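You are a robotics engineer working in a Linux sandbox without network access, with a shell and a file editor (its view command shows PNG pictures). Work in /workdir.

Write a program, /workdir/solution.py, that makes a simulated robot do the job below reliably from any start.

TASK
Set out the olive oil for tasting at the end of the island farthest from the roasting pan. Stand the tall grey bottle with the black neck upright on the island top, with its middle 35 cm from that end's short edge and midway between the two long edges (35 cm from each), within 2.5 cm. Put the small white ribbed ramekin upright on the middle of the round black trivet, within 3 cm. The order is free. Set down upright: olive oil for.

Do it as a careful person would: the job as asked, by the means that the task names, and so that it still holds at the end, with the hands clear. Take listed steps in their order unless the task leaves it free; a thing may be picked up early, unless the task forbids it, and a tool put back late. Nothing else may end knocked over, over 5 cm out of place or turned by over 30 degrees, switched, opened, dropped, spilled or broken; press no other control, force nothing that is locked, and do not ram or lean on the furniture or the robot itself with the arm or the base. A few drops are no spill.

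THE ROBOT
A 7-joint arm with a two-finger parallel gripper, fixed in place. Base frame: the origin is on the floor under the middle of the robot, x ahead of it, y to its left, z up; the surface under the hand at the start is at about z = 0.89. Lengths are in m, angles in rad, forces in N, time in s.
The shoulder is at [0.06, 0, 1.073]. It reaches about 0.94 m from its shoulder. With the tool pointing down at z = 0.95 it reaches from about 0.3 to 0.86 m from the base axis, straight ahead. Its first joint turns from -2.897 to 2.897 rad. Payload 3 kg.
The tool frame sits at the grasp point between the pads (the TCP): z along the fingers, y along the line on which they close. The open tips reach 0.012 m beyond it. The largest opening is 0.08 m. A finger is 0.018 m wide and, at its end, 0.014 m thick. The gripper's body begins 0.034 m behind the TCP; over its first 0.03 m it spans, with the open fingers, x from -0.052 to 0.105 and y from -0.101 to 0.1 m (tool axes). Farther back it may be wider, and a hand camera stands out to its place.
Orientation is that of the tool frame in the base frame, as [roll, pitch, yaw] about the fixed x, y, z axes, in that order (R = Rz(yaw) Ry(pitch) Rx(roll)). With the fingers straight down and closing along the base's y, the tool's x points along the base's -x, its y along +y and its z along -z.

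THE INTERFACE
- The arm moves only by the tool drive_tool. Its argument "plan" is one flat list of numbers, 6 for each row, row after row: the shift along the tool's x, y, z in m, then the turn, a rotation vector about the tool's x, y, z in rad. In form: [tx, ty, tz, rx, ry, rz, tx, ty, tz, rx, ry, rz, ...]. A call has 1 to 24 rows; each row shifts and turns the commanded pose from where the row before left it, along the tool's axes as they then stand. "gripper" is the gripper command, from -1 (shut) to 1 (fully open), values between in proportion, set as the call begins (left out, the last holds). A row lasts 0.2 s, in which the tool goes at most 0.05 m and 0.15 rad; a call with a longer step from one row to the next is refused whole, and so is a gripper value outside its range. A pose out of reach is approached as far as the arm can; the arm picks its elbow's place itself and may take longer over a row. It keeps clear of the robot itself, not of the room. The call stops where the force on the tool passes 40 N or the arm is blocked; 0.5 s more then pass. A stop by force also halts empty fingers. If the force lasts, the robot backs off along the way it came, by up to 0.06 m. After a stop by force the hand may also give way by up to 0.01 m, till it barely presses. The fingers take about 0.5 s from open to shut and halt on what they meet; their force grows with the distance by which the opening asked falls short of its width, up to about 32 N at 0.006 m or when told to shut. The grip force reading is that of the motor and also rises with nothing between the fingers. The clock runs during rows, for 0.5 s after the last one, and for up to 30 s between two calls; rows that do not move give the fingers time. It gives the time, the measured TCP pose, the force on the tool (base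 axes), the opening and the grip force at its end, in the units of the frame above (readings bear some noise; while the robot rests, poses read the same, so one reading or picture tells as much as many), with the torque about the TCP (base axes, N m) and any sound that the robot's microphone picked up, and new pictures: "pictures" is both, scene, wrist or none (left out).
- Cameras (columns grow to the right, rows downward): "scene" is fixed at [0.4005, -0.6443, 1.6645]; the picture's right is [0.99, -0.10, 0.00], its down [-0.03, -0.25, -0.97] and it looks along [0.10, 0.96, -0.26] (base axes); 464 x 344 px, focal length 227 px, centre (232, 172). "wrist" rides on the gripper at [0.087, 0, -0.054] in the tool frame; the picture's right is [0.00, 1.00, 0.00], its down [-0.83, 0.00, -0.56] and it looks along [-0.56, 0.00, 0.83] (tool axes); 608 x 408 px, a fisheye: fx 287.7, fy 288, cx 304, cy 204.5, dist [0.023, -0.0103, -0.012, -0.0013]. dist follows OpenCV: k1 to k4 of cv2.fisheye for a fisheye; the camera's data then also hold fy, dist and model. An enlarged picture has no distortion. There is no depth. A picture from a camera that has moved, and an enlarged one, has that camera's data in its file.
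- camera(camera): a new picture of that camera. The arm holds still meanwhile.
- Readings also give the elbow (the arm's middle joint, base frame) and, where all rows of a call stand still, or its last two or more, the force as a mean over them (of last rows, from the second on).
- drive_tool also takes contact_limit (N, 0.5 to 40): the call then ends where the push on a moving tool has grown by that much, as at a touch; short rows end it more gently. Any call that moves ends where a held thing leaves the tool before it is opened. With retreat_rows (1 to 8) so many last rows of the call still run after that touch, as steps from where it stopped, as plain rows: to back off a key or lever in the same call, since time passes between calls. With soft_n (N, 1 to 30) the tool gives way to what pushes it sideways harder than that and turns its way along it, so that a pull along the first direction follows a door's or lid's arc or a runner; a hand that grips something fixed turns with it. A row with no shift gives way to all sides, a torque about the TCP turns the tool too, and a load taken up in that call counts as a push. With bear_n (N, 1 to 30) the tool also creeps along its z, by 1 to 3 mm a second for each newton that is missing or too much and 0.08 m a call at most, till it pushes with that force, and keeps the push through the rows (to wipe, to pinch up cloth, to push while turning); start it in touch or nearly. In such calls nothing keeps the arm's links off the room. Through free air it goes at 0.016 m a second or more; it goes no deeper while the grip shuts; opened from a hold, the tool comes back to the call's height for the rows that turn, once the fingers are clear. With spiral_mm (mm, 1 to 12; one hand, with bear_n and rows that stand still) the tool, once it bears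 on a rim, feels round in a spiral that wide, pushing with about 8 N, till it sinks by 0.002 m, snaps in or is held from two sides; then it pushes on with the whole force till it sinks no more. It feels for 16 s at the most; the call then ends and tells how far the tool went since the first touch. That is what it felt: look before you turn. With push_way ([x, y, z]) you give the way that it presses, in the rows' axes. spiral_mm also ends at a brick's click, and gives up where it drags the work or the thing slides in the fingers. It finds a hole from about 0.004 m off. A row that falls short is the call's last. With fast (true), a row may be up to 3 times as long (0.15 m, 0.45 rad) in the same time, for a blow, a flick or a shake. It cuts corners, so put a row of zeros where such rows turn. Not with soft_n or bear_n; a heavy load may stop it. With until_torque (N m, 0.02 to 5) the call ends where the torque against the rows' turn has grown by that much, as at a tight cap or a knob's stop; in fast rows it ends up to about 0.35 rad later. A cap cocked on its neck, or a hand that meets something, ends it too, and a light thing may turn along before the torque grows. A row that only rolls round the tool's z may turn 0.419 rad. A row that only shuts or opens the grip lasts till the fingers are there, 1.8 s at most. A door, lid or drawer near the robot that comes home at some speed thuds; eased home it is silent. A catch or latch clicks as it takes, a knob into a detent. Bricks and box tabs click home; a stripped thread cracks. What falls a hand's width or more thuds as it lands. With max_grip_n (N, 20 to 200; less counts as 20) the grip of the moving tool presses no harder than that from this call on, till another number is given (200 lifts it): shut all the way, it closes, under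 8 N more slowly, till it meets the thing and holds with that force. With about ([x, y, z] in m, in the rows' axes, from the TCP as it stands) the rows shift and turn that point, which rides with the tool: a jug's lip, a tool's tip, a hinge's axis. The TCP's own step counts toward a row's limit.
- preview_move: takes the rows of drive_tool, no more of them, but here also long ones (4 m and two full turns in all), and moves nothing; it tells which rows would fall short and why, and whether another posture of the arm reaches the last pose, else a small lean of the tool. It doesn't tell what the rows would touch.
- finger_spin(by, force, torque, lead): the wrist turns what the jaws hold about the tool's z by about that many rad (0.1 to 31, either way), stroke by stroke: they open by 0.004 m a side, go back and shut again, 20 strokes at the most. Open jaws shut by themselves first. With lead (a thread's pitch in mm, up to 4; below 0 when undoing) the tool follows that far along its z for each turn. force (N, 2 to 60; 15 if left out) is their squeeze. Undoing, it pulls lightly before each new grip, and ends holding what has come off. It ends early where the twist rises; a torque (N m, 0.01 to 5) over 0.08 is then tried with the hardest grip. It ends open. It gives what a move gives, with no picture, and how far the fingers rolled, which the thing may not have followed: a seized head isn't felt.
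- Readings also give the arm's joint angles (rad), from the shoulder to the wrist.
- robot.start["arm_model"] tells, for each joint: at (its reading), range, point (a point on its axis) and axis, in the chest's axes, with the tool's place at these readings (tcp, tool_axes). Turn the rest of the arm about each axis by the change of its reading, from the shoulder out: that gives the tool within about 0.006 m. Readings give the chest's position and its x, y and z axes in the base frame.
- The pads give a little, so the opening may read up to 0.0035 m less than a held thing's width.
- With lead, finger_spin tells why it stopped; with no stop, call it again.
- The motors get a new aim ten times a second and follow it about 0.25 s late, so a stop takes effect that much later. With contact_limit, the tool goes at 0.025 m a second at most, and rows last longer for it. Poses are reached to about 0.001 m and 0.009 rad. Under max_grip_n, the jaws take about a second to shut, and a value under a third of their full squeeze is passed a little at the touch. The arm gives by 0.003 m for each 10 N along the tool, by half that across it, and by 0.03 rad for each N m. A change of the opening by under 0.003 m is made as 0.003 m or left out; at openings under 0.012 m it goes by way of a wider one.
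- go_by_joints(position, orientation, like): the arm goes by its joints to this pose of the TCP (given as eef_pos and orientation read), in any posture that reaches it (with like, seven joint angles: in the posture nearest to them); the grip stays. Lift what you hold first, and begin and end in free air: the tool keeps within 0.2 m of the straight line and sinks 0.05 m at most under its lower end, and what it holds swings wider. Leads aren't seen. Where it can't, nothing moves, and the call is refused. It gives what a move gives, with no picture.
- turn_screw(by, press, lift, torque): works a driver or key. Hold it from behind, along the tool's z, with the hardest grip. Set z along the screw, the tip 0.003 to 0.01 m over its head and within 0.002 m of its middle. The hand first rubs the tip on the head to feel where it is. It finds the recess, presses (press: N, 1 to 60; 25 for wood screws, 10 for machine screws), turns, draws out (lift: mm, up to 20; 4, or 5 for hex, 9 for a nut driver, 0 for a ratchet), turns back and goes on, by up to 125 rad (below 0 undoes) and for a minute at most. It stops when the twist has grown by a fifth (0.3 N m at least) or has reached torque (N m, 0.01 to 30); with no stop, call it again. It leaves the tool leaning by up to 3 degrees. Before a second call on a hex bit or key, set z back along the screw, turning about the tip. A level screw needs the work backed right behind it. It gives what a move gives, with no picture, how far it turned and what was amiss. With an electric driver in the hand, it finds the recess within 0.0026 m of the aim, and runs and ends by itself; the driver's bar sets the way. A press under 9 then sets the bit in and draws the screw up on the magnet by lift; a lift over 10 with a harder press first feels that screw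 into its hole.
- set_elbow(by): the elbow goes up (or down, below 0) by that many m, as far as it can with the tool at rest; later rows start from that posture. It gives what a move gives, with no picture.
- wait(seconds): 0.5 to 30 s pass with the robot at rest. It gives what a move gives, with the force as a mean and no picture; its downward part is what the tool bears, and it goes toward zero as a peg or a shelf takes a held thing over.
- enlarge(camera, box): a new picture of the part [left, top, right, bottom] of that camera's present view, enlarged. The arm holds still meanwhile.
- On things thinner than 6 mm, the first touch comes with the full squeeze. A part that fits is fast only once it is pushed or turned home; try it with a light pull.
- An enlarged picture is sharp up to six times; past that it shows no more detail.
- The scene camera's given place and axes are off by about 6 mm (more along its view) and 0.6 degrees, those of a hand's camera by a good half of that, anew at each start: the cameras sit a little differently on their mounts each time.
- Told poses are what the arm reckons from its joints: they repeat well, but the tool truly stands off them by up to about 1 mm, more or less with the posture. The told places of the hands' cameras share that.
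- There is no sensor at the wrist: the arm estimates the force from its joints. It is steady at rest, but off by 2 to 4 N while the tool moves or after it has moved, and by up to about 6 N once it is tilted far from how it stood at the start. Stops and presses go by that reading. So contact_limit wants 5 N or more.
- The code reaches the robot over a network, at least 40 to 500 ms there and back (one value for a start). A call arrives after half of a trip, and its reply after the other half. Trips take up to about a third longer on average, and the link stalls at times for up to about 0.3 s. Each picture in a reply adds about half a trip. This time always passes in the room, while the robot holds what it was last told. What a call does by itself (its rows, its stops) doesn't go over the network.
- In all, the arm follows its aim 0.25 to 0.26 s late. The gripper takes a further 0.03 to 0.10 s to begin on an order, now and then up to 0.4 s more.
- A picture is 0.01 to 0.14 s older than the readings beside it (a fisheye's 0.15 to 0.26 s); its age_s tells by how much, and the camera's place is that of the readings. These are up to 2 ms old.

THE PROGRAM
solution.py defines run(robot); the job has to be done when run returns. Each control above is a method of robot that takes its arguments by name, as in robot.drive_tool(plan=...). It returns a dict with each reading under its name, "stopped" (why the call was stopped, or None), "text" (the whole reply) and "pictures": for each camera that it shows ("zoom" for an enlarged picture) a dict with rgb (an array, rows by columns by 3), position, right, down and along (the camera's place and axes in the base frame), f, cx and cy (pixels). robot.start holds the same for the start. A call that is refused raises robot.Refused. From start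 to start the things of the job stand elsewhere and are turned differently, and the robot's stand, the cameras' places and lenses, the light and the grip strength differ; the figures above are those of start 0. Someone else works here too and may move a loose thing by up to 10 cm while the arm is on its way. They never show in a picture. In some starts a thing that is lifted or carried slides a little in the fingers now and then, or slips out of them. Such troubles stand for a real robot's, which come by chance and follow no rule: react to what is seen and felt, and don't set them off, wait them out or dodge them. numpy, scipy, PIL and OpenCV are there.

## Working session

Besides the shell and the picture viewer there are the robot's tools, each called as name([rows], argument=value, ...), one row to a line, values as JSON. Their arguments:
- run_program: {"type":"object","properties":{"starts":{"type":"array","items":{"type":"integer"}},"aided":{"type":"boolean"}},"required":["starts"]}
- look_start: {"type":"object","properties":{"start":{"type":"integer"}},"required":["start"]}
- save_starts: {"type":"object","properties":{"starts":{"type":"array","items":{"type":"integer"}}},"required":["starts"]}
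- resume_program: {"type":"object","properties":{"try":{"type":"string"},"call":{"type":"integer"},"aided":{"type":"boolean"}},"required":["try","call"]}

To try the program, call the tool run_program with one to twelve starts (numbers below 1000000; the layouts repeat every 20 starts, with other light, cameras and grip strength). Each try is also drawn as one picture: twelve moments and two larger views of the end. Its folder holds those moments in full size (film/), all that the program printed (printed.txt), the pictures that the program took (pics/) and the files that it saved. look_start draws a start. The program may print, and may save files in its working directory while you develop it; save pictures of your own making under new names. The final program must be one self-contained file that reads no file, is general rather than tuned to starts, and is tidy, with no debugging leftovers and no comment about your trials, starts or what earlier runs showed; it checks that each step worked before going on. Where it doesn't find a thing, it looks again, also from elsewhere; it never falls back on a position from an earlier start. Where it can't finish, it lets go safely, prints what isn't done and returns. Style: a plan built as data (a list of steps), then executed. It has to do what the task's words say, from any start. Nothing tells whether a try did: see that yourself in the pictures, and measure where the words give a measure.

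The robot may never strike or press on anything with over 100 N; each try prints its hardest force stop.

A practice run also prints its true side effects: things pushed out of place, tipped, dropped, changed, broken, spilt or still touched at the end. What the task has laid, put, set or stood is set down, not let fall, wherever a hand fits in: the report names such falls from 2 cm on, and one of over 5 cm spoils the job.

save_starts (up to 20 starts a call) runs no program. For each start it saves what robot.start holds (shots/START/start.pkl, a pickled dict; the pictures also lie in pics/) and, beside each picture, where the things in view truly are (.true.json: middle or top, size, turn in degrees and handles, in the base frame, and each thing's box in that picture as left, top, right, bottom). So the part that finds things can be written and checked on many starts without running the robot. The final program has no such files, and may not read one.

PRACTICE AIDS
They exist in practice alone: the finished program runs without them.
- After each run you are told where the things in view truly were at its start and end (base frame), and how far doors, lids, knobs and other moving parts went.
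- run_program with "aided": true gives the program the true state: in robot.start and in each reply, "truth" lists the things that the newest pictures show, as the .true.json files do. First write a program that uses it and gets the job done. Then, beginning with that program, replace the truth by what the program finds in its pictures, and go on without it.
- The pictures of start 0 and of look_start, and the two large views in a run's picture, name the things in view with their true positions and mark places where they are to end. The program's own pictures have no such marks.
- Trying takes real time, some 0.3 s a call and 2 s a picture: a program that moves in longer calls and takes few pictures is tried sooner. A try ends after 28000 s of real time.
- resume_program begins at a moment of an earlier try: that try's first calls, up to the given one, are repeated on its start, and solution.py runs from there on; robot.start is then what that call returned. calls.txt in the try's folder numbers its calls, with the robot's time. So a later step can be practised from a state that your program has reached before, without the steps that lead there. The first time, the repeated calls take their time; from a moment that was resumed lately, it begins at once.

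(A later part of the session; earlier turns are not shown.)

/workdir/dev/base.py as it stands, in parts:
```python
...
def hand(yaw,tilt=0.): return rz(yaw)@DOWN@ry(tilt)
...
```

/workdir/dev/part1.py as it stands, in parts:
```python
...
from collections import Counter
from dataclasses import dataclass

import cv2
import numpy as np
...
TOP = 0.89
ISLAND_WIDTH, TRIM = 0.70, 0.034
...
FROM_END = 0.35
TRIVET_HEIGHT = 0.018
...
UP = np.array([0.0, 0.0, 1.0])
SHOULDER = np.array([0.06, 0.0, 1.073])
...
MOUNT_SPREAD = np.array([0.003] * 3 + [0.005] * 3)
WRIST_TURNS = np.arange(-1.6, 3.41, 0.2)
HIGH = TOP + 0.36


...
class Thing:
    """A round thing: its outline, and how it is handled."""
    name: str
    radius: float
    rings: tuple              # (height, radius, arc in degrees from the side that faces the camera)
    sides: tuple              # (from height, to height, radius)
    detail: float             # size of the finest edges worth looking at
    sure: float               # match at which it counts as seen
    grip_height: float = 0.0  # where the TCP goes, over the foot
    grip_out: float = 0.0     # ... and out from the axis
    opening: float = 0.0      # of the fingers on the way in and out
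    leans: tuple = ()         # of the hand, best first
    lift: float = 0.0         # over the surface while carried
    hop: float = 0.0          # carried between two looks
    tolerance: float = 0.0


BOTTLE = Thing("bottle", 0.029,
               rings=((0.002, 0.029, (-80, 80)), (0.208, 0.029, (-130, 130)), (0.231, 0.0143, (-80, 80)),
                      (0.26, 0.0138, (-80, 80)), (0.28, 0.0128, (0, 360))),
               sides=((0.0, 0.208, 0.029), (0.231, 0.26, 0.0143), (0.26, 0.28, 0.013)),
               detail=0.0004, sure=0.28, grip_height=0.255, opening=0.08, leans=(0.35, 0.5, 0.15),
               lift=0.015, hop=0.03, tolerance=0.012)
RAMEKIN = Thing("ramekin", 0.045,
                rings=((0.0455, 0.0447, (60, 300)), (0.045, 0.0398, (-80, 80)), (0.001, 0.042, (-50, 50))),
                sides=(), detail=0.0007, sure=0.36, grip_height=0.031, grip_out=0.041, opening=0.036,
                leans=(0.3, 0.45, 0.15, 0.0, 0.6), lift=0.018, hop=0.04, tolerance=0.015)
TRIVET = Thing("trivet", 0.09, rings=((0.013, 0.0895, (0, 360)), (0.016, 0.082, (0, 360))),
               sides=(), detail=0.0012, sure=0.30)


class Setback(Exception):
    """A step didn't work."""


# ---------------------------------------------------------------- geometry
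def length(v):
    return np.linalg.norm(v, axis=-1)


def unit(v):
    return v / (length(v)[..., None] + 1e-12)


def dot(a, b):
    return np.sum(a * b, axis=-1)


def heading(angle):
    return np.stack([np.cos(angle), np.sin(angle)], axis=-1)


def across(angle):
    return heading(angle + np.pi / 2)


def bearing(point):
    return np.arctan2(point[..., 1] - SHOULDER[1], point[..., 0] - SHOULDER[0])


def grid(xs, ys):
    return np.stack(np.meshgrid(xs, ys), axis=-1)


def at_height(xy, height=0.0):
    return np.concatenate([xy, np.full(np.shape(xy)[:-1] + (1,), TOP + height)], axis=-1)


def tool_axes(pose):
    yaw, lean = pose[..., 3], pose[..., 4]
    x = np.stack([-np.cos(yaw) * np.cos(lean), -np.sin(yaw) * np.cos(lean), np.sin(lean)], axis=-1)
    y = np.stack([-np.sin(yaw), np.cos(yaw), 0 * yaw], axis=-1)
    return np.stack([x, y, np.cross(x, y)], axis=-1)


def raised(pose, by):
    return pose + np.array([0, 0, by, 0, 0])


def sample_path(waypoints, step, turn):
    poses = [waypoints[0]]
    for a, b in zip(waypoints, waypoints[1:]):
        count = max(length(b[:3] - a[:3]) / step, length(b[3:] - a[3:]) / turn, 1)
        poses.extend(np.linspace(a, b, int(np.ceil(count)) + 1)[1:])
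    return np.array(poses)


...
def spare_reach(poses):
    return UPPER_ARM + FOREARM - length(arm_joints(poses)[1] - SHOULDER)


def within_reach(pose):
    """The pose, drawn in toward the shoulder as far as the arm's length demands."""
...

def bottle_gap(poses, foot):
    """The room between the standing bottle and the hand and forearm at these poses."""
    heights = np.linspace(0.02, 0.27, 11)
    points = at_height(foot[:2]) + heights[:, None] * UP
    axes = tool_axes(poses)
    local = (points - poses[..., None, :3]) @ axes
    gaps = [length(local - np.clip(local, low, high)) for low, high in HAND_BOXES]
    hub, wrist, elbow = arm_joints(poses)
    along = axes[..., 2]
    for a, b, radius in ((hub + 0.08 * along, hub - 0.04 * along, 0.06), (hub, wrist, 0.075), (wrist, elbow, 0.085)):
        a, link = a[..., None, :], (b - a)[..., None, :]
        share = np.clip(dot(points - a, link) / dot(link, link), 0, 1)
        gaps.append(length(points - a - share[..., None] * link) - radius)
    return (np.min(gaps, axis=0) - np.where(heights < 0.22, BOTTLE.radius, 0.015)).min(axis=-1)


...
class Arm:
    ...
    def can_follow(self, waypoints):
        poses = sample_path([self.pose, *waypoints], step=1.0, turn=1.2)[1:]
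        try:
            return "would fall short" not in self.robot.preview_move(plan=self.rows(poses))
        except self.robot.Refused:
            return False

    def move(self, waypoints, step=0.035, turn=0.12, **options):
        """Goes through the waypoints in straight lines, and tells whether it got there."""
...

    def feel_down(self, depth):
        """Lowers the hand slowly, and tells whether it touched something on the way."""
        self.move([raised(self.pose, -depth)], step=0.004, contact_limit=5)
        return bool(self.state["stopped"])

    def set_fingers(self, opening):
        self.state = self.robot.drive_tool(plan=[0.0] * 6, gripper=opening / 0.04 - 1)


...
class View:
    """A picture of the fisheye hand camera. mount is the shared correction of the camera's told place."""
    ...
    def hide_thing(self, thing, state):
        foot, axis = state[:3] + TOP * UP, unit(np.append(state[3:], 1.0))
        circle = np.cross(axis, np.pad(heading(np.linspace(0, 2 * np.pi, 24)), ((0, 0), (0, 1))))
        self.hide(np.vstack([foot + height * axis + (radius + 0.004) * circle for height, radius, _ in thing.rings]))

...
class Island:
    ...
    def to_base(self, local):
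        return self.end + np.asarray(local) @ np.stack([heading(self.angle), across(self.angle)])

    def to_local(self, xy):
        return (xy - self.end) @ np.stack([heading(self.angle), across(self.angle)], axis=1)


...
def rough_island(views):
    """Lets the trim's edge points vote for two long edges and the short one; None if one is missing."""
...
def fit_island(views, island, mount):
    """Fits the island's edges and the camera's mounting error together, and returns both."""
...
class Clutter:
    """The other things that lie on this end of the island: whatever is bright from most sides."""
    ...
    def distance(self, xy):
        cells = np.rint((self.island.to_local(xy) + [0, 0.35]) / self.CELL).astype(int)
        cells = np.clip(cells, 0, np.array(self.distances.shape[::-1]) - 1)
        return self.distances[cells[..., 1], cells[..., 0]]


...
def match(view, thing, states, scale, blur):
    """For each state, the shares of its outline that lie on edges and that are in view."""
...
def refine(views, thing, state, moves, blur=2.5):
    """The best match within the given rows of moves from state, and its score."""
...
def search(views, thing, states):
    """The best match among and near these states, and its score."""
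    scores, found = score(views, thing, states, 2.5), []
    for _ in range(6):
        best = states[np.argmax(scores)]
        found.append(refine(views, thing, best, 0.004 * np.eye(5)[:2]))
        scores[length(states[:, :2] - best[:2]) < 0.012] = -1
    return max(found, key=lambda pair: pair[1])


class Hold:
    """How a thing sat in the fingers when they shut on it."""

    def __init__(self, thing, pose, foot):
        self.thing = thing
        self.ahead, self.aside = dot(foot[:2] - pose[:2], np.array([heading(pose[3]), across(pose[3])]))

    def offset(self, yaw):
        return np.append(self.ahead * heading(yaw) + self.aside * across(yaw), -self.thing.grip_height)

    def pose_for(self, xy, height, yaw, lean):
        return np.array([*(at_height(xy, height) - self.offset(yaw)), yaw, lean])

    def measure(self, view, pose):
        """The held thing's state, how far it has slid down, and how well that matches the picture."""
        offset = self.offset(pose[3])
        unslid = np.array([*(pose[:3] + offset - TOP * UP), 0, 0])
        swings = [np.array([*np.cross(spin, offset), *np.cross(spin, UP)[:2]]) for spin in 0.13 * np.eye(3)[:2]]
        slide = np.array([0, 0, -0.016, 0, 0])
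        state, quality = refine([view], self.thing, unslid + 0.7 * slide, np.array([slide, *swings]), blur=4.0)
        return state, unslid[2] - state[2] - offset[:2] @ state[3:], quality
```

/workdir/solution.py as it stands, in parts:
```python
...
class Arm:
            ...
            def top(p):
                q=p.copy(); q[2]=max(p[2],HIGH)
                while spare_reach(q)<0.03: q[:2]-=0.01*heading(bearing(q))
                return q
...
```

```bash
cd /workdir && python - <<'EOF'
import re
s=open('dev/part1.py').read()
s=s[:s.index('class Hold:')].rstrip()+'\n'
s=s.replace('''from dataclasses import dataclass
''','''from dataclasses import dataclass
from itertools import product
''')
s=s.replace('''WRIST_TURNS = np.arange(-1.6, 3.41, 0.2)
HIGH = TOP + 0.36
''','''WRIST_TURNS = np.arange(-1.6, 3.3, 0.25)

# The way of working.
HIGH = TOP + 0.36
HOVER, NEAR = 0.11, 0.055
PATIENCE = 12
''')
s=s.replace('''    leans: tuple = ()         # of the hand, best first
    lift: float = 0.0         # over the surface while carried
    hop: float = 0.0          # carried between two looks
    tolerance: float = 0.0
''','''    widths: tuple = ()        # least and greatest opening while it is held
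    leans: tuple = ()         # of the hand, best first
    lift: float = 0.0         # over the top while carried
    hop: float = 0.0          # carried between two looks
    sway: float = 0.0         # greatest slope while carried
    tolerance: float = 0.0    # from its goal
''')
s=s.replace('''               detail=0.0004, sure=0.28, grip_height=0.255, opening=0.08, leans=(0.35, 0.5, 0.15),
               lift=0.015, hop=0.03, tolerance=0.012)''','''               detail=0.0004, sure=0.27, grip_height=0.255, opening=0.08, widths=(0.02, 0.035),
               leans=(0.35, 0.5, 0.15), lift=0.015, hop=0.03, sway=0.05, tolerance=0.012)''')
s=s.replace('''                sides=(), detail=0.0007, sure=0.36, grip_height=0.031, grip_out=0.041, opening=0.036,
                leans=(0.3, 0.45, 0.15, 0.0, 0.6), lift=0.018, hop=0.04, tolerance=0.015)''','''                sides=(), detail=0.0007, sure=0.30, grip_height=0.031, grip_out=0.041, opening=0.036,
                widths=(0.003, 0.014), leans=(0.3, 0.15, 0.45, 0.0, 0.6), lift=0.018, hop=0.04, sway=0.2,
                tolerance=0.015)''')
s=s.replace('''    def feel_down(self, depth):
        """Lowers the hand slowly, and tells whether it touched something on the way."""
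        self.move([raised(self.pose, -depth)], step=0.004, contact_limit=5)
        return bool(self.state["stopped"])
''','''    def fly(self, pose):
        """Goes to a pose through the free air over everything, by the joints if no straight line will do."""
        if self.can_follow([pose]):
            return self.move([pose])
        orientation = Rotation.from_matrix(tool_axes(pose)).as_euler("xyz")
        self.state = self.robot.go_by_joints(position=pose[:3].tolist(), orientation=orientation.tolist(),
                                             like=self.state["joint angles"])
        return not self.state["stopped"]

    def feel_down(self, depth):
        """Lowers the hand slowly until it feels a touch, by depth at the most."""
        self.move([raised(self.pose, -depth)], step=0.003, contact_limit=5)
''')
s=s.replace('''def bottle_gap(poses, foot):''','''def high_road(start, end):
    """The ends of a level way from over start to over end that clears the bottle's top."""
    level = max(HIGH, min(start[2], end[2]))
    return [within_reach(raised(pose, level - pose[2])) for pose in (start, end)]


def bottle_gap(poses, foot):''')
open('dev/part1.py','w').write(s)
EOF
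cat > dev/part2.py <<'EOF'


# ---------------------------------------------------------------- holding a thing

@dataclass
class Hold:
    """A way to hold a thing: the hand's yaw where it is taken up and put down, and its foot's place from the TCP."""
    thing: Thing
    lean: float
    yaws: np.ndarray
    aside: float
    ahead: float = 0.0

    def offset(self, yaw):
        return np.append(self.ahead * heading(yaw) + self.aside * across(yaw), -self.thing.grip_height)

    def pose_for(self, state, yaw):
        tilt = Rotation.from_rotvec([-state[4], state[3], 0])
        return np.array([*(state[:3] + TOP * UP - tilt.apply(self.offset(yaw))), yaw, self.lean])

    def poses_along(self, route):
        return [self.pose_for(state, yaw) for state, yaw in zip(route, np.linspace(*self.yaws, len(route)))]

    def state_at(self, pose):
        return np.array([*(pose[:3] + self.offset(pose[3]) - TOP * UP), 0, 0])

    def settle(self, view, pose):
        """Notes where the thing has come to sit between the shut fingers."""
        state, _ = refine([view], self.thing, self.state_at(pose), 0.007 * SHIFTS, blur=4.0)
        self.ahead, self.aside = dot(state[:2] - pose[:2], np.array([heading(pose[3]), across(pose[3])]))

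    def measure(self, view, pose):
        """The held thing's state, how far it has slid down, and how well that matches the picture."""
        offset, unslid = self.offset(pose[3]), self.state_at(pose)
        swings = [np.array([*np.cross(spin, offset), *np.cross(spin, UP)[:2]]) for spin in 0.13 * np.eye(3)[:2]]
        slide = np.array([0, 0, -0.016, 0, 0])
        state, quality = refine([view], self.thing, unslid + 0.7 * slide, np.array([slide, *swings]), blur=4.0)
        return state, unslid[2] - state[2] - offset[:2] @ state[3:], quality


def rate_holds(thing, route, places):
    """Ways to hold the thing along the route as (lean, aside, first yaw, last yaw), their merit and their room."""
    asides = sorted({thing.grip_out, -thing.grip_out})
    ways = np.array(list(product(thing.leans, asides, WRIST_TURNS, WRIST_TURNS)))
    merit = -0.01 * np.abs(ways[:, 2:] - np.pi).sum(axis=1) - 0.015 * np.array([thing.leans.index(x) for x in ways[:, 0]])
    ways[:, 2:] += bearing(route[[0, -1]])
    picks = np.unique(np.linspace(0, len(route) - 1, 10).astype(int))
    yaws = np.linspace(ways[:, 2], ways[:, 3], len(route))[picks]
    xy = route[picks, None, :2] - ways[:, 1:2] * across(yaws)
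    poses = np.dstack([at_height(xy, thing.grip_height + TRIVET_HEIGHT), yaws, ways[:, 0] + 0 * yaws])
    room = np.full(len(ways), np.inf) if thing is BOTTLE else np.min([bottle_gap(p, places[BOTTLE]) for p in poses], axis=0)
    high_side = ways[:, 1] * dot(across(yaws[0]), places[thing][3:])
    merit += 3 * np.minimum(room, 0.08) + 10 * np.minimum(spare_reach(poses).min(axis=0), 0.04)
    merit += 10 * high_side - 0.02 * np.abs(ways[:, 2] - ways[:, 3]) - (room < 0.005)
    return ways, merit, room


# ---------------------------------------------------------------- the job

class Job:
    def __init__(self, robot):
        self.robot, self.arm = robot, Arm(robot)
        self.mount = np.zeros(6)
        self.island = self.clutter = None
        self.overviews = [View(robot.start["pictures"]["wrist"], self.mount, self.arm)]
        self.places = {}
        self.route = self.hold = None
        self.at_hand = None
        self.alarms = 0
        self.done = False

    # What is known.

    def goal(self, thing):
        if thing is BOTTLE:
            return np.array([*self.island.to_base([FROM_END, 0]), 0, 0, 0])
        return np.array([*self.places[TRIVET][:2], TRIVET_HEIGHT, 0, 0])

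    def in_place(self, thing):
        known = thing in self.places and (thing is BOTTLE or TRIVET in self.places)
        return known and length(self.places[thing][:2] - self.goal(thing)[:2]) < thing.tolerance

    def resting(self, thing, xy):
        """The states in which the thing would rest at these places; the ramekin may be on the trivet or its edge."""
        states = np.pad(xy, ((0, 0), (0, 3)))
        if thing is RAMEKIN and TRIVET in self.places:
            away = xy - self.places[TRIVET][:2]
            beyond = length(away) - TRIVET.radius + 0.003
            slope = (beyond > 0) * (beyond < FOOT) * TRIVET_HEIGHT / (np.abs(beyond) + FOOT)
            states[:, 2] = np.where(beyond > 0, slope * FOOT, TRIVET_HEIGHT)
            states[:, 3:] = slope[:, None] * unit(away)
        return states

    def find_route(self, thing, places):
        """The states, a hop apart, on a short way to the goal that stays over free parts of the top."""
        start, goal = places[thing][:2], self.goal(thing)[:2]
        vias = self.island.to_base(grid(np.arange(0.06, 1.0, 0.02), np.arange(-0.3, 0.31, 0.02))).reshape(-1, 2)
        reach = length(np.array([start, goal]) - SHOULDER[:2]).max() + 0.04
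        vias = np.vstack([(start + goal) / 2, vias[length(vias - SHOULDER[:2]) < reach]])
        cost = 0
        for end in (start, goal):
            points = np.linspace(vias, end, 25)
            local = self.island.to_local(points)
            rooms = [self.clutter.distance(points), local[..., 0], ISLAND_WIDTH / 2 - np.abs(local[..., 1])]
            rooms += [length(points - places[other][:2]) - berth for other, berth in BERTHS[thing]]
            squeeze = np.clip(1 - (np.array(rooms) - thing.radius) / 0.04, 0, None)
            cost = cost + length(vias - end) * (1 + 6 * (squeeze ** 2).sum(axis=0).mean(axis=0))
        corners = np.pad([start, vias[np.argmin(cost)], goal], ((0, 0), (0, 3)))
        route = sample_path(corners, thing.hop, 1.0)
        over_trivet = (thing is RAMEKIN) & (length(route[:, :2] - goal) < 0.24)
        route[:, 2] = np.where(over_trivet, TRIVET_HEIGHT + 0.014, thing.lift)
        return route

    def ramekin_room(self, places):
        _, merit, room = rate_holds(RAMEKIN, self.find_route(RAMEKIN, places), places)
        return room[np.argmax(merit)]

    def order(self):
        """The things still to be moved: the bottle first, unless the other order leaves more room."""
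        things = [thing for thing in (BOTTLE, RAMEKIN) if not self.in_place(thing)]
        if len(things) == 2:
            passing = length(self.find_route(BOTTLE, self.places)[:, :2] - self.places[RAMEKIN][:2]).min()
            room = min(passing - BOTTLE.radius - RAMEKIN.radius,
                       self.ramekin_room({**self.places, BOTTLE: self.goal(BOTTLE)}))
            if room < 0.045 and room < self.ramekin_room(self.places):
                things.reverse()
        return things

    # Looking.

    def look(self):
        return View(self.robot.camera(camera="wrist")["pictures"]["wrist"], self.mount, self.arm)

    def look_from(self, way, out, z, turn, lean):
        self.travel(np.array([*(SHOULDER[:2] + out * heading(way)), z, way + turn, lean]))
        return self.look()

    def lookouts(self):
        side = np.sign(self.island.to_local(SHOULDER[:2])[1])
        return [(np.clip(bearing(self.island.to_base([along, side * over])), -1.25, 1.25), *stance)
                for along, over, *stance in LOOKOUTS]

    def spot(self, thing):
        """Finds the thing near where it was last seen, and tells how far it is from there."""
        view, before = self.look(), self.places.pop(thing)
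        nearby = before[:2] + grid(*[np.arange(-0.115, 0.116, 0.005)] * 2).reshape(-1, 2)
        state, quality = search([view], thing, self.resting(thing, nearby))
        if quality < thing.sure:
            raise Setback(f"the {thing.name} isn't to be seen where it was")
        self.places[thing] = state
        self.watch_others(view, thing)
        return length(state[:2] - before[:2])

    def watch_others(self, view, thing):
        """Gives up the place of any other thing that the view shows to be empty."""
        view.hide_thing(thing, self.places[thing])
        for other, state in self.places.items():
            in_view = other is not thing and match(view, other, state[None], 1, 2.5)[1, 0] > 0.45
            if in_view and self.alarms < 4 and refine([view], other, state, 0.005 * SHIFTS)[1] < 0.65 * other.sure:
                self.alarms += 1
                del self.places[other]
                raise Setback(f"the {other.name} is no longer at its place")

    def holding(self):
        low, high = self.at_hand.widths
        return low < self.arm.opening < high

    def check_hold(self, thing):
        if not self.holding():
            raise Setback("it has slipped out of the fingers")
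        view = self.look()
        state, slide, quality = self.hold.measure(view, self.arm.pose)
        self.places[thing] = state
        if slide > 0.007 or length(state[3:]) > thing.sway or quality < thing.sure:
            raise Setback("it has shifted in the fingers")
        self.watch_others(view, thing)

    # Moving the empty hand.

    def travel(self, pose, to_thing=None):
        """Goes straight to a pose close by, and over everything to any other."""
        here = self.arm.pose
        close = length(pose[:3] - here[:3]) < 0.15 and BOTTLE in self.places
        if not close or bottle_gap(sample_path([here, pose], 0.02, 0.2), self.places[BOTTLE]).min() < 0.03:
            up, over = high_road(here, pose)
            self.arm.move([up])
            if self.arm.pose[2] < HIGH - 0.03 or not self.arm.fly(over):
                raise Setback("the arm's way is blocked")
            if to_thing and pose[2] < HIGH - 0.02 and self.spot(to_thing) > 0.02:
                raise Setback("it has been moved")
        if not self.arm.move([pose]) and to_thing:
            raise Setback("the hand can't get over it")

    def choose_hold(self, thing):
        ways, merit, room = rate_holds(thing, self.route, self.places)
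        for _ in range(12):
            best = np.argmax(merit)
            hold = Hold(thing, ways[best, 0], ways[best, 2:], ways[best, 1])
            grasp, carried = hold.pose_for(self.places[thing], hold.yaws[0]), hold.poses_along(self.route)
            path = [*high_road(self.arm.pose, grasp), grasp, *carried[::4], carried[-1],
                    raised(carried[-1], -0.02), raised(carried[-1], NEAR)]
            if room[best] > 0 and self.arm.can_follow(path):
                return hold
            merit[np.all(np.abs(ways - ways[best]) < [0.01, 0.01, 0.6, 0.6], axis=1)] -= 1
        del self.places[thing]
        raise Setback("there is no way to take it from here")

    # The steps.

    def find_island(self):
        start, island = bearing(self.arm.pose), None
        ways = sorted(np.linspace(-1.1, 1.1, 5), key=lambda way: abs(way - start))
        while ways and island is None:
            self.overviews.append(self.look_from(ways.pop(0), 0.47, 1.38, 0.0, 0.1))
            island = rough_island(self.overviews)
        if island is None:
            del self.overviews[:]
            raise Setback("the island's end isn't in sight")
        self.island = island
        try:
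            self.overviews += [self.look_from(*lookout) for lookout in self.lookouts()[:3]]
        finally:
            self.island = rough_island(self.overviews) or island
            for _ in range(2):
                self.island, self.mount[:] = fit_island(self.overviews, self.island, self.mount)

    def find_things(self):
        views, self.overviews, self.places = self.overviews, [], {}
        spots = self.island.to_base(grid(np.arange(0.02, 1.2, 0.005), np.arange(-0.33, 0.331, 0.005))).reshape(-1, 2)
        spots = spots[length(spots - SHOULDER[:2]) < 1.0]
        lookouts = self.lookouts()[len(views) and 3:]
        while missing := [thing for thing in (TRIVET, RAMEKIN, BOTTLE) if thing not in self.places]:
            if len(views) >= 3:
                for thing in missing:
                    state, quality = search(views, thing, self.resting(thing, spots))
                    if quality >= thing.sure:
                        self.places[thing] = state
                if len(self.places) == 3:
                    break
                views = views[-2:]
            if not lookouts:
                raise Setback("not found: " + ", ".join(thing.name for thing in missing if thing not in self.places))
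            views.append(self.look_from(*lookouts.pop(0)))
        for view, (thing, state) in product(views, self.places.items()):
            view.hide_thing(thing, state)
        self.clutter = Clutter(views, self.island)

    def approach(self, thing):
        """Brings the open fingers just over the thing, and makes sure that it stays where it is."""
        self.route = self.find_route(thing, self.places)
        self.hold = self.choose_hold(thing)
        self.arm.set_fingers(thing.opening)
        self.travel(raised(self.hold.pose_for(self.places[thing], self.hold.yaws[0]), HOVER), to_thing=thing)
        for looks in range(5):
            shift = self.spot(thing)
            if looks and shift < 0.003:
                return
            if shift > 0.02:
                raise Setback("it has been moved")
            if not self.arm.move([raised(self.hold.pose_for(self.places[thing], self.hold.yaws[0]), NEAR)], step=0.02):
                raise Setback("the hand can't get over it")
        raise Setback("it doesn't stand still")

    def grasp(self, thing):
        self.at_hand = thing
        if not self.arm.move([self.hold.pose_for(self.places[thing], self.hold.yaws[0])], step=0.005, contact_limit=6):
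            raise Setback("the fingers met something on the way down")
        if self.spot(thing) > 0.007:
            raise Setback("it has been moved")
        self.arm.set_fingers(0.0)
        if not self.holding():
            raise Setback("the fingers have missed it")
        self.hold.settle(self.look(), self.arm.pose)

    def lift(self, thing):
        self.arm.move([raised(self.arm.pose, self.route[0, 2] - self.places[thing][2])], step=0.004)
        self.check_hold(thing)

    def carry(self, thing):
        for pose in self.hold.poses_along(self.route)[1:]:
            for _ in range(2):
                arrived = self.arm.move([pose], step=0.005, turn=0.04, contact_limit=6)
                self.check_hold(thing)
                if arrived:
                    break
            else:
                raise Setback("something is in its way")

    def leave_trivet_edge(self, state):
        """Takes the held ramekin to where it will stand level, if it hangs over the trivet's edge."""
        away = state[:2] - self.places[TRIVET][:2]
        if 0.065 < length(away) < 0.145:
            inward = length(away) < 0.12
            lowest = state[2] - FOOT * length(state[3:])
            lifted = raised(self.arm.pose, inward * np.clip(TRIVET_HEIGHT + 0.007 - lowest, 0, 0.03))
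            shift = (0.04 if inward else 0.15) * unit(away) - away
            self.arm.move([lifted], step=0.004)
            self.arm.move([lifted + np.pad(shift, (0, 3))], step=0.005, contact_limit=6)

    def set_down(self, thing):
        """Lowers the held thing until it stands, upright, on what is under it."""
        if thing is RAMEKIN and TRIVET in self.places and self.holding():
            self.leave_trivet_edge(self.places[thing])
        state, lowered = self.places.get(thing), False
        for _ in range(4):
            if not self.holding():
                return
            state, _, quality = self.hold.measure(self.look(), self.arm.pose)
            leaning = thing is BOTTLE and quality > thing.sure and length(state[3:]) > 0.025
            if lowered and not leaning and state[2] < self.resting(thing, state[None, :2])[0, 2] + 0.006:
                break
            if leaning:
                self.arm.move([self.arm.pose - thing.grip_height * np.pad(state[3:], (0, 3))], step=0.004)
            self.arm.feel_down(self.hold.state_at(self.arm.pose)[2] + 0.004)
            lowered = True

    def release(self, thing):
        self.arm.set_fingers(thing.opening)
        self.places[thing] = self.hold.state_at(self.arm.pose)
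        if self.arm.opening < thing.opening - 0.008:
            raise Setback("the fingers don't open")
        self.arm.move([raised(self.arm.pose, NEAR + 0.005)], step=0.012)
        self.at_hand = None
        self.spot(thing)

    def confirm(self, thing):
        if not self.in_place(thing):
            raise Setback("it stands off its place")

    def review(self):
        self.find_things()
        for thing in (BOTTLE, RAMEKIN):
            if not self.in_place(thing):
                raise Setback(f"the {thing.name} stands off its place")
        self.done = True


# ---------------------------------------------------------------- the plan

@dataclass(frozen=True)
class Step:
    action: str
    things: tuple = ()

    def __str__(self):
        return " ".join([self.action.replace("_", " "), *(thing.name for thing in self.things)])


HANDLING = ("approach", "grasp", "lift", "carry", "set_down", "release", "confirm")


def letting_go(job):
    return [Step(action, (job.at_hand,)) for action in ("set_down", "release") if job.at_hand]


def make_plan(job):
    """The steps that are left, as far as they follow from what is known."""
    if job.at_hand:
        return letting_go(job)
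    if job.island is None:
        return [Step("find_island"), Step("find_things")]
    if len(job.places) < 3:
        return [Step("find_things")]
    return [Step(action, (thing,)) for thing in job.order() for action in HANDLING] + [Step("review")]


def execute(job, plan):
    """Runs the steps in turn, and returns the first one that doesn't work, if any."""
    for step in plan:
        try:
            getattr(job, step.action)(*step.things)
        except (Setback, job.robot.Refused) as trouble:
            print(f"{step}: {trouble}")
            return step
    return None


def run(robot):
    job, failures = Job(robot), Counter()
    while not job.done and max(failures.values(), default=0) < PATIENCE:
        if failed := execute(job, make_plan(job)):
            failures[failed] += 1
    execute(job, letting_go(job))
    for thing, place in ((BOTTLE, "at its place on the island"), (RAMEKIN, "on the middle of the trivet")):
        print(f"{'Done' if job.in_place(thing) else 'Not done'}: the {thing.name} {place}.")
EOF
python - <<'EOF'
s=open('/workdir/dev/part1.py').read()
s=s.replace('''               sides=(), detail=0.0012, sure=0.30)
''','''               sides=(), detail=0.0012, sure=0.30)
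FOOT = 0.042

# What a carried thing keeps away from, and by how much; beside the bottle the hand needs room too.
BERTHS = {BOTTLE: ((RAMEKIN, RAMEKIN.radius), (TRIVET, TRIVET.radius)), RAMEKIN: ((BOTTLE, BOTTLE.radius + 0.05),)}
SHIFTS = np.eye(5)[:2]
''')
s=s.replace("0.004 * np.eye(5)[:2]","0.004 * SHIFTS")
s=s.replace('''PATIENCE = 12
''','''PATIENCE = 12
# Overviews: toward this island point (along, toward the robot), this far out, z, wrist turn and lean.
LOOKOUTS = ((0.7, 0.2, 0.52, 1.34, 0.0, 0.1), (0.7, 0.2, 0.55, 1.36, np.pi, 0.5), (0.25, 0.15, 0.52, 1.36, np.pi, 0.45),
            (0.35, 0.0, 0.47, 1.38, 0.0, 0.1), (0.5, 0.2, 0.52, 1.32, 1.6, 0.3), (0.5, 0.0, 0.58, 1.30, np.pi, 0.5))
''')
open('/workdir/dev/part1.py','w').write(s)
EOF
cat > dev/log.py <<'EOF'


# development logging
import pickle, builtins, time
_LOG = open('log.txt', 'w'); _T = {}; _SHOTS = []; _NOW = ['', None]
def _log(*a): builtins.print(*a, file=_LOG, flush=True)
def print(*a): builtins.print(*a); _log('!!!', *a)
np.set_printoptions(precision=3, suppress=True, linewidth=200)
_N = {BOTTLE: 'olive oil bottle', RAMEKIN: 'ramekin', TRIVET: 'trivet'}
def _true(th):
    t = _T.get(_N[th])
    if not t: return None
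    return np.array(t.get('centre', t.get('top')))[:2], t.get('tilt'), round(t.get('foot_top_z', [TOP])[0] - TOP, 3)
def _look(self):
    o = self.robot.camera(camera="wrist")
    for t in o.get('truth', []): _T[t['name']] = t
    pic = o["pictures"]["wrist"]
    _SHOTS.append(dict(tag=_NOW[0], pic=pic, pose=self.arm.pose, axes=self.arm.axes, truth=dict(_T), w=self.arm.opening, mount=self.mount.copy(),
                       hold=None if self.hold is None else (self.hold.thing.name, self.hold.lean, self.hold.yaws, self.hold.aside, self.hold.ahead), places={k.name: v for k, v in self.places.items()}))
    return View(pic, self.mount, self.arm)
Job.look = _look
def _wrap(name):
    f = getattr(Job, name)
    def g(self, *a):
        _NOW[0] = name + ''.join('_' + t.name[0] for t in a); _NOW[1] = self
        _log('==', _NOW[0], 't', self.arm.state['t'], self.arm.pose)
        r = f(self, *a)
        if name == 'approach': _log('   hold', self.hold.lean, self.hold.aside, self.hold.yaws - bearing(self.route[[0, -1]]), 'route', len(self.route))
        if name == 'find_things': _log('   island', self.island, 'goal', self.goal(BOTTLE)[:2])
        return r
    setattr(Job, name, g)
for _n in ('find_island', 'find_things', 'review') + HANDLING: _wrap(_n)
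_search = search
def search(views, thing, states):
    s, q = _search(views, thing, states)
    _log('   #%d search' % (len(_SHOTS) - 1), thing.name, len(views), s, 'q %.2f' % q, 'true', _true(thing))
    return s, q
_measure = Hold.measure
def _m(self, view, pose):
    s, sl, q = _measure(self, view, pose)
    a = _NOW[1].arm
    _log('   #%d held' % (len(_SHOTS) - 1), s, 'slide %.3f q %.2f' % (sl, q), 'w', a.opening, 'F', a.state['ft_force'], 'true', _true(self.thing))
    return s, sl, q
Hold.measure = _m
_move = Arm.move
def _mv(self, w, **k):
    ok = _move(self, w, **k)
    if not ok: _log('   move short', self.pose, 'to', w[-1], self.state['stopped'])
    return ok
Arm.move = _mv
_can = Arm.can_follow
def _cf(self, w):
    ok = _can(self, w)
    if not ok: _log('   cannot follow', w[-1])
    return ok
Arm.can_follow = _cf
_run = run
def run(robot):
    try: _run(robot)
    finally: pickle.dump(_SHOTS, open('shots.pkl', 'wb'))
EOF
cat dev/part1.py dev/part2.py dev/log.py > solution.py && python -c "import ast;ast.parse(open('solution.py').read())" && cd /tmp && python -c "
import sys; sys.path.insert(0,'/workdir'); import solution"
```

```text
(no output)
```

run_program(starts=[10,11], aided=true)

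```text
start 10: the program ran to its end; ended at 158 s after 136 calls; force stops 0; side effects: none; picture: runs/006_start10/film.png
truly, at the start (base frame, m): olive oil bottle middle [0.111, 0.62, 1.03], turned 51.0 degrees; island near end top [0.32, 0.71, 0.89], turned -90.0 degrees; ramekin middle [0.336, 0.487, 0.913], turned -19.0 degrees; trivet top [0.62, 0.383, 0.908], turned 56.0 degrees; trivet middle [0.62, 0.383, 0.899], turned 56.0 degrees
truly, at the end (base frame, m): olive oil bottle middle [0.246, 0.604, 1.03], turned 51.0 degrees; island near end top [0.32, 0.71, 0.89], turned -90.0 degrees; ramekin middle [0.615, 0.386, 0.931], turned -19.0 degrees; trivet top [0.62, 0.383, 0.908], turned 56.0 degrees
truly, parts that move: dial turns from 0 (shut) to 355 (open) degrees: 0 at the start, 0 to 0 on the way, 0 at the end; kitchen scale tare button slides from 0 (shut) to 2 (open) mm: -0 at the start, -0 to -0 on the way, -0 at the end; towel drawer slides from 0 (shut) to 400 (open) mm: 0 at the start, 0 to 0 on the way, 0 at the end; cutlery drawer slides from 0 (shut) to 400 (open) mm: 0 at the start, 0 to 0 on the way, 0 at the end
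lift bottle: it has shifted in the fingers
Done: the bottle at its place on the island.
Done: the ramekin on the middle of the trivet.

start 11: the program ran to its end; ended at 133 s after 127 calls; force stops 0; side effects: none; picture: runs/006_start11/film.png
truly, at the start (base frame, m): olive oil bottle middle [0.11, 0.394, 1.03], turned 22.0 degrees; island near end top [0.37, 0.71, 0.89], turned -90.0 degrees; ramekin middle [0.324, 0.441, 0.913], turned -86.0 degrees; trivet top [0.513, 0.405, 0.908], turned 4.0 degrees; dial middle [0.05, 0.61, 0.938], turned to 0.0 degrees (shut 0.0, open 355.0); kitchen timer middle [0.05, 0.61, 0.907], turned -10.0 degrees; kitchen scale tare button middle [0.175, 0.734, 0.909], slid to -0.0 (shut 0.0, open 0.002)
truly, at the end (base frame, m): olive oil bottle middle [0.298, 0.614, 1.03], turned 23.0 degrees; island near end top [0.37, 0.71, 0.89], turned -90.0 degrees; ramekin middle [0.513, 0.404, 0.931], turned -102.0 degrees; trivet top [0.513, 0.405, 0.908], turned 4.0 degrees
truly, parts that move: dial turns from 0 (shut) to 355 (open) degrees: 0 at the start, 0 to 0 on the way, 0 at the end; kitchen scale tare button slides from 0 (shut) to 2 (open) mm: -0 at the start, -0 to -0 on the way, -0 at the end
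approach ramekin: it has been moved
approach ramekin: it has been moved
Done: the bottle at its place on the island.
Done: the ramekin on the middle of the trivet.
```

```bash
cd /workdir && cat runs/006_start10/log.txt | cut -c1-210
```

```text
== find_island t 0.0 [0.42  0.269 1.179 0.002 0.003]
== find_things t 27.5 [0.224 0.494 1.361 4.393 0.449]
   #4 search trivet 6 [0.618 0.384 0.    0.    0.   ] q 0.46 true (array([0.62 , 0.383]), None, 0.0)
   #4 search ramekin 6 [0.334 0.488 0.    0.    0.   ] q 0.66 true (array([0.336, 0.487]), 0, 0.0)
   #4 search bottle 6 [0.11 0.62 0.   0.   0.  ] q 0.45 true (array([0.111, 0.62 ]), 0, 0.0)
   island Island(end=array([-0.101,  0.614]), angle=np.float64(-0.0023073519302486763)) goal [0.249 0.613]
== approach_b t 27.5 [0.224 0.494 1.361 4.393 0.449]
   #5 search bottle 1 [0.111 0.62  0.    0.    0.   ] q 0.33 true (array([0.111, 0.62 ]), 0, 0.0)
   #6 search bottle 1 [0.111 0.621 0.    0.    0.   ] q 0.35 true (array([0.111, 0.62 ]), 0, 0.0)
   hold 0.35 0.0 [2.9  3.15] route 7
== grasp_b t 40.5 [0.111 0.62  1.2   4.395 0.346]
   #7 search bottle 1 [0.113 0.62  0.    0.    0.   ] q 0.38 true (array([0.111, 0.62 ]), 0, 0.0)
== lift_b t 45.7 [0.111 0.62  1.146 4.386 0.353]
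   #9 held [0.11  0.616 0.002 0.007 0.019] slide 0.017 q 0.45 w 0.028 F [0.5, -0.9, 0.5] true (array([0.11 , 0.618]), 0, 0.0)
!!! lift bottle: it has shifted in the fingers
== set_down_b t 48.3 [0.111 0.62  1.164 4.386 0.354]
   #10 held [0.105 0.612 0.003 0.028 0.034] slide 0.016 q 0.45 w 0.028 F [0.5, -0.9, 0.5] true (array([0.11 , 0.618]), 0, 0.0)
   move short [0.104 0.611 1.165 4.383 0.349] to [0.104 0.612 1.141 4.387 0.358] stopped in row 3: the force on the tool changed by as much as was asked; the commanded pose now lies on the row's line, as far al
   #11 held [ 0.111  0.611  0.003 -0.023  0.005] slide 0.017 q 0.50 w 0.027 F [1.8, -0.8, 1.1] true (array([0.107, 0.614]), 2, 0.0)
== release_b t 51.5 [0.104 0.611 1.165 4.383 0.349]
   #12 search bottle 1 [0.111 0.616 0.    0.    0.   ] q 0.35 true (array([0.111, 0.617]), 1, 0.0)
== approach_b t 56.2 [0.104 0.611 1.222 4.385 0.348]
   #13 search bottle 1 [0.111 0.616 0.    0.    0.   ] q 0.33 true (array([0.111, 0.617]), 1, 0.0)
   #14 search bottle 1 [0.112 0.615 0.    0.    0.   ] q 0.34 true (array([0.111, 0.617]), 1, 0.0)
   hold 0.35 0.0 [2.9  3.15] route 7
== grasp_b t 60.5 [0.111 0.616 1.199 4.384 0.353]
   #15 search bottle 1 [0.113 0.616 0.    0.    0.   ] q 0.33 true (array([0.111, 0.617]), 1, 0.0)
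== lift_b t 65.8 [0.112 0.615 1.145 4.391 0.351]
   #17 held [ 0.111  0.617  0.014  0.006 -0.002] slide 0.001 q 0.47 w 0.0278 F [-0.5, -1.0, -4.8] true (array([0.111, 0.617]), 1, 0.014)
== carry_b t 67.6 [0.112 0.616 1.16  4.39  0.349]
   #18 held [0.132 0.615 0.014 0.011 0.003] slide 0.001 q 0.42 w 0.0278 F [0.1, -0.3, -6.0] true (array([0.132, 0.616]), 1, 0.014)
   #19 held [ 0.159  0.611  0.015 -0.009  0.013] slide 0.001 q 0.46 w 0.0278 F [0.2, -0.4, -6.4] true (array([0.156, 0.616]), 1, 0.015)
   #20 held [0.179 0.614 0.013 0.007 0.003] slide 0.002 q 0.45 w 0.0278 F [0.7, -1.5, -5.5] true (array([0.179, 0.615]), 0, 0.015)
   #21 held [ 0.201  0.615  0.014  0.007 -0.003] slide -0.000 q 0.44 w 0.0278 F [0.7, -0.8, -6.1] true (array([0.201, 0.615]), 1, 0.014)
   #22 held [ 0.225  0.615  0.014  0.006 -0.005] slide 0.001 q 0.46 w 0.0278 F [0.0, -0.4, -5.4] true (array([0.225, 0.615]), 1, 0.015)
   #23 held [0.249 0.611 0.014 0.001 0.008] slide 0.001 q 0.44 w 0.0278 F [0.4, -0.5, -6.0] true (array([0.248, 0.613]), 0, 0.014)
== set_down_b t 80.5 [0.248 0.612 1.159 4.425 0.346]
   #24 held [ 0.25   0.603  0.014 -0.005  0.037] slide 0.001 q 0.43 w 0.0278 F [0.4, -0.5, -6.0] true (array([0.248, 0.613]), 0, 0.014)
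   move short [0.25  0.602 1.145 4.426 0.347] to [0.25  0.602 1.141 4.425 0.346] stopped in row 7: the force on the tool changed by as much as was asked; the commanded pose now lies on the row's line, as far al
   #25 held [ 0.248  0.602 -0.     0.012  0.004] slide 0.001 q 0.45 w 0.0278 F [-1.0, -0.6, -4.2] true (array([0.248, 0.604]), 1, 0.0)
== release_b t 84.9 [0.25  0.602 1.145 4.426 0.347]
   #26 search bottle 1 [0.247 0.605 0.    0.    0.   ] q 0.35 true (array([0.246, 0.604]), 0, 0.0)
== confirm_b t 88.3 [0.249 0.602 1.205 4.427 0.347]
== approach_r t 88.3 [0.249 0.602 1.205 4.427 0.347]
   #27 search ramekin 1 [0.334 0.487 0.    0.    0.   ] q 0.49 true (array([0.336, 0.487]), 0, 0.0)
   #28 search ramekin 1 [0.337 0.486 0.    0.    0.   ] q 0.41 true (array([0.336, 0.487]), 0, 0.0)
   #29 search ramekin 1 [0.338 0.485 0.    0.    0.   ] q 0.48 true (array([0.336, 0.487]), 0, 0.0)
   hold 0.3 -0.041 [2.65 3.15] route 9
== grasp_r t 97.7 [0.359 0.452 0.976 3.708 0.302]
   #30 search ramekin 1 [0.339 0.486 0.    0.    0.   ] q 0.61 true (array([0.336, 0.487]), 0, 0.0)
== lift_r t 102.6 [0.36  0.452 0.923 3.709 0.304]
   #32 held [ 0.344  0.483  0.016 -0.054  0.067] slide -0.001 q 0.65 w 0.005 F [-0.6, -0.4, -1.7] true (array([0.339, 0.486]), 5, 0.009)
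== carry_r t 104.6 [0.36  0.451 0.939 3.711 0.304]
   #33 held [ 0.361  0.471  0.016 -0.041  0.057] slide -0.001 q 0.66 w 0.005 F [-1.7, -0.7, -1.1] true (array([0.357, 0.474]), 4, 0.01)
   #34 held [ 0.397  0.458  0.031 -0.044  0.059] slide -0.001 q 0.66 w 0.005 F [-0.4, 0.1, -1.2] true (array([0.393, 0.461]), 4, 0.024)
   #35 held [ 0.435  0.445  0.031 -0.045  0.065] slide -0.002 q 0.61 w 0.005 F [-1.1, -1.2, -1.4] true (array([0.43 , 0.448]), 4, 0.024)
   #36 held [ 0.471  0.432  0.03  -0.048  0.064] slide -0.001 q 0.61 w 0.005 F [-0.6, -0.2, -0.4] true (array([0.465, 0.436]), 5, 0.023)
   #37 held [ 0.508  0.42   0.03  -0.043  0.058] slide -0.001 q 0.63 w 0.005 F [-0.5, -0.1, -1.1] true (array([0.504, 0.423]), 4, 0.024)
   #38 held [ 0.545  0.406  0.031 -0.045  0.104] slide -0.003 q 0.62 w 0.005 F [-1.3, -0.7, -0.9] true (array([0.541, 0.41 ]), 4, 0.024)
   #39 held [ 0.583  0.394  0.031 -0.043  0.073] slide -0.002 q 0.63 w 0.005 F [-1.1, -0.3, -1.3] true (array([0.578, 0.397]), 5, 0.024)
   #40 held [ 0.621  0.381  0.031 -0.106  0.077] slide -0.004 q 0.64 w 0.005 F [-1.2, -0.6, -1.4] true (array([0.615, 0.385]), 6, 0.023)
== set_down_r t 126.1 [0.636 0.351 0.953 3.748 0.298]
   #41 held [ 0.621  0.382  0.031 -0.097  0.046] slide -0.002 q 0.64 w 0.005 F [-1.2, -0.6, -1.4] true (array([0.615, 0.385]), 6, 0.023)
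   move short [0.636 0.351 0.946 3.757 0.3  ] to [0.636 0.351 0.917 3.748 0.298] stopped in row 4: the force on the tool changed by as much as was asked; the commanded pose now lies on the row's line, as far al
   #42 held [ 0.62   0.383  0.024 -0.091  0.032] slide -0.002 q 0.67 w 0.005 F [-1.1, 0.2, -0.8] true (array([0.614, 0.385]), 6, 0.017)
   move short [0.636 0.351 0.946 3.759 0.3  ] to [0.636 0.351 0.917 3.757 0.3  ] stopped in row 3: the force on the tool changed by as much as was asked; the commanded pose now lies on the row's line, as far al
   #43 held [ 0.62   0.383  0.023 -0.092  0.022] slide -0.001 q 0.66 w 0.005 F [-1.0, 0.2, -0.5] true (array([0.615, 0.385]), 5, 0.017)
== release_r t 129.9 [0.636 0.351 0.946 3.759 0.3  ]
   #44 search ramekin 1 [0.616 0.384 0.018 0.    0.   ] q 0.41 true (array([0.615, 0.386]), 0, 0.018)
== confirm_r t 133.3 [0.636 0.351 1.006 3.761 0.297]
== review t 133.3 [0.636 0.351 1.006 3.761 0.297]
== find_things t 133.3 [0.636 0.351 1.006 3.761 0.297]
   #47 search trivet 3 [0.617 0.383 0.    0.    0.   ] q 0.44 true (array([0.62 , 0.383]), None, 0.0)
   #47 search ramekin 3 [0.611 0.387 0.018 0.    0.   ] q 0.56 true (array([0.615, 0.386]), 0, 0.018)
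   #47 search bottle 3 [0.245 0.604 0.    0.    0.   ] q 0.45 true (array([0.246, 0.604]), 0, 0.0)
   island Island(end=array([-0.101,  0.614]), angle=np.float64(-0.0023073519302486763)) goal [0.249 0.613]
!!! Done: the bottle at its place on the island.
!!! Done: the ramekin on the middle of the trivet.
```

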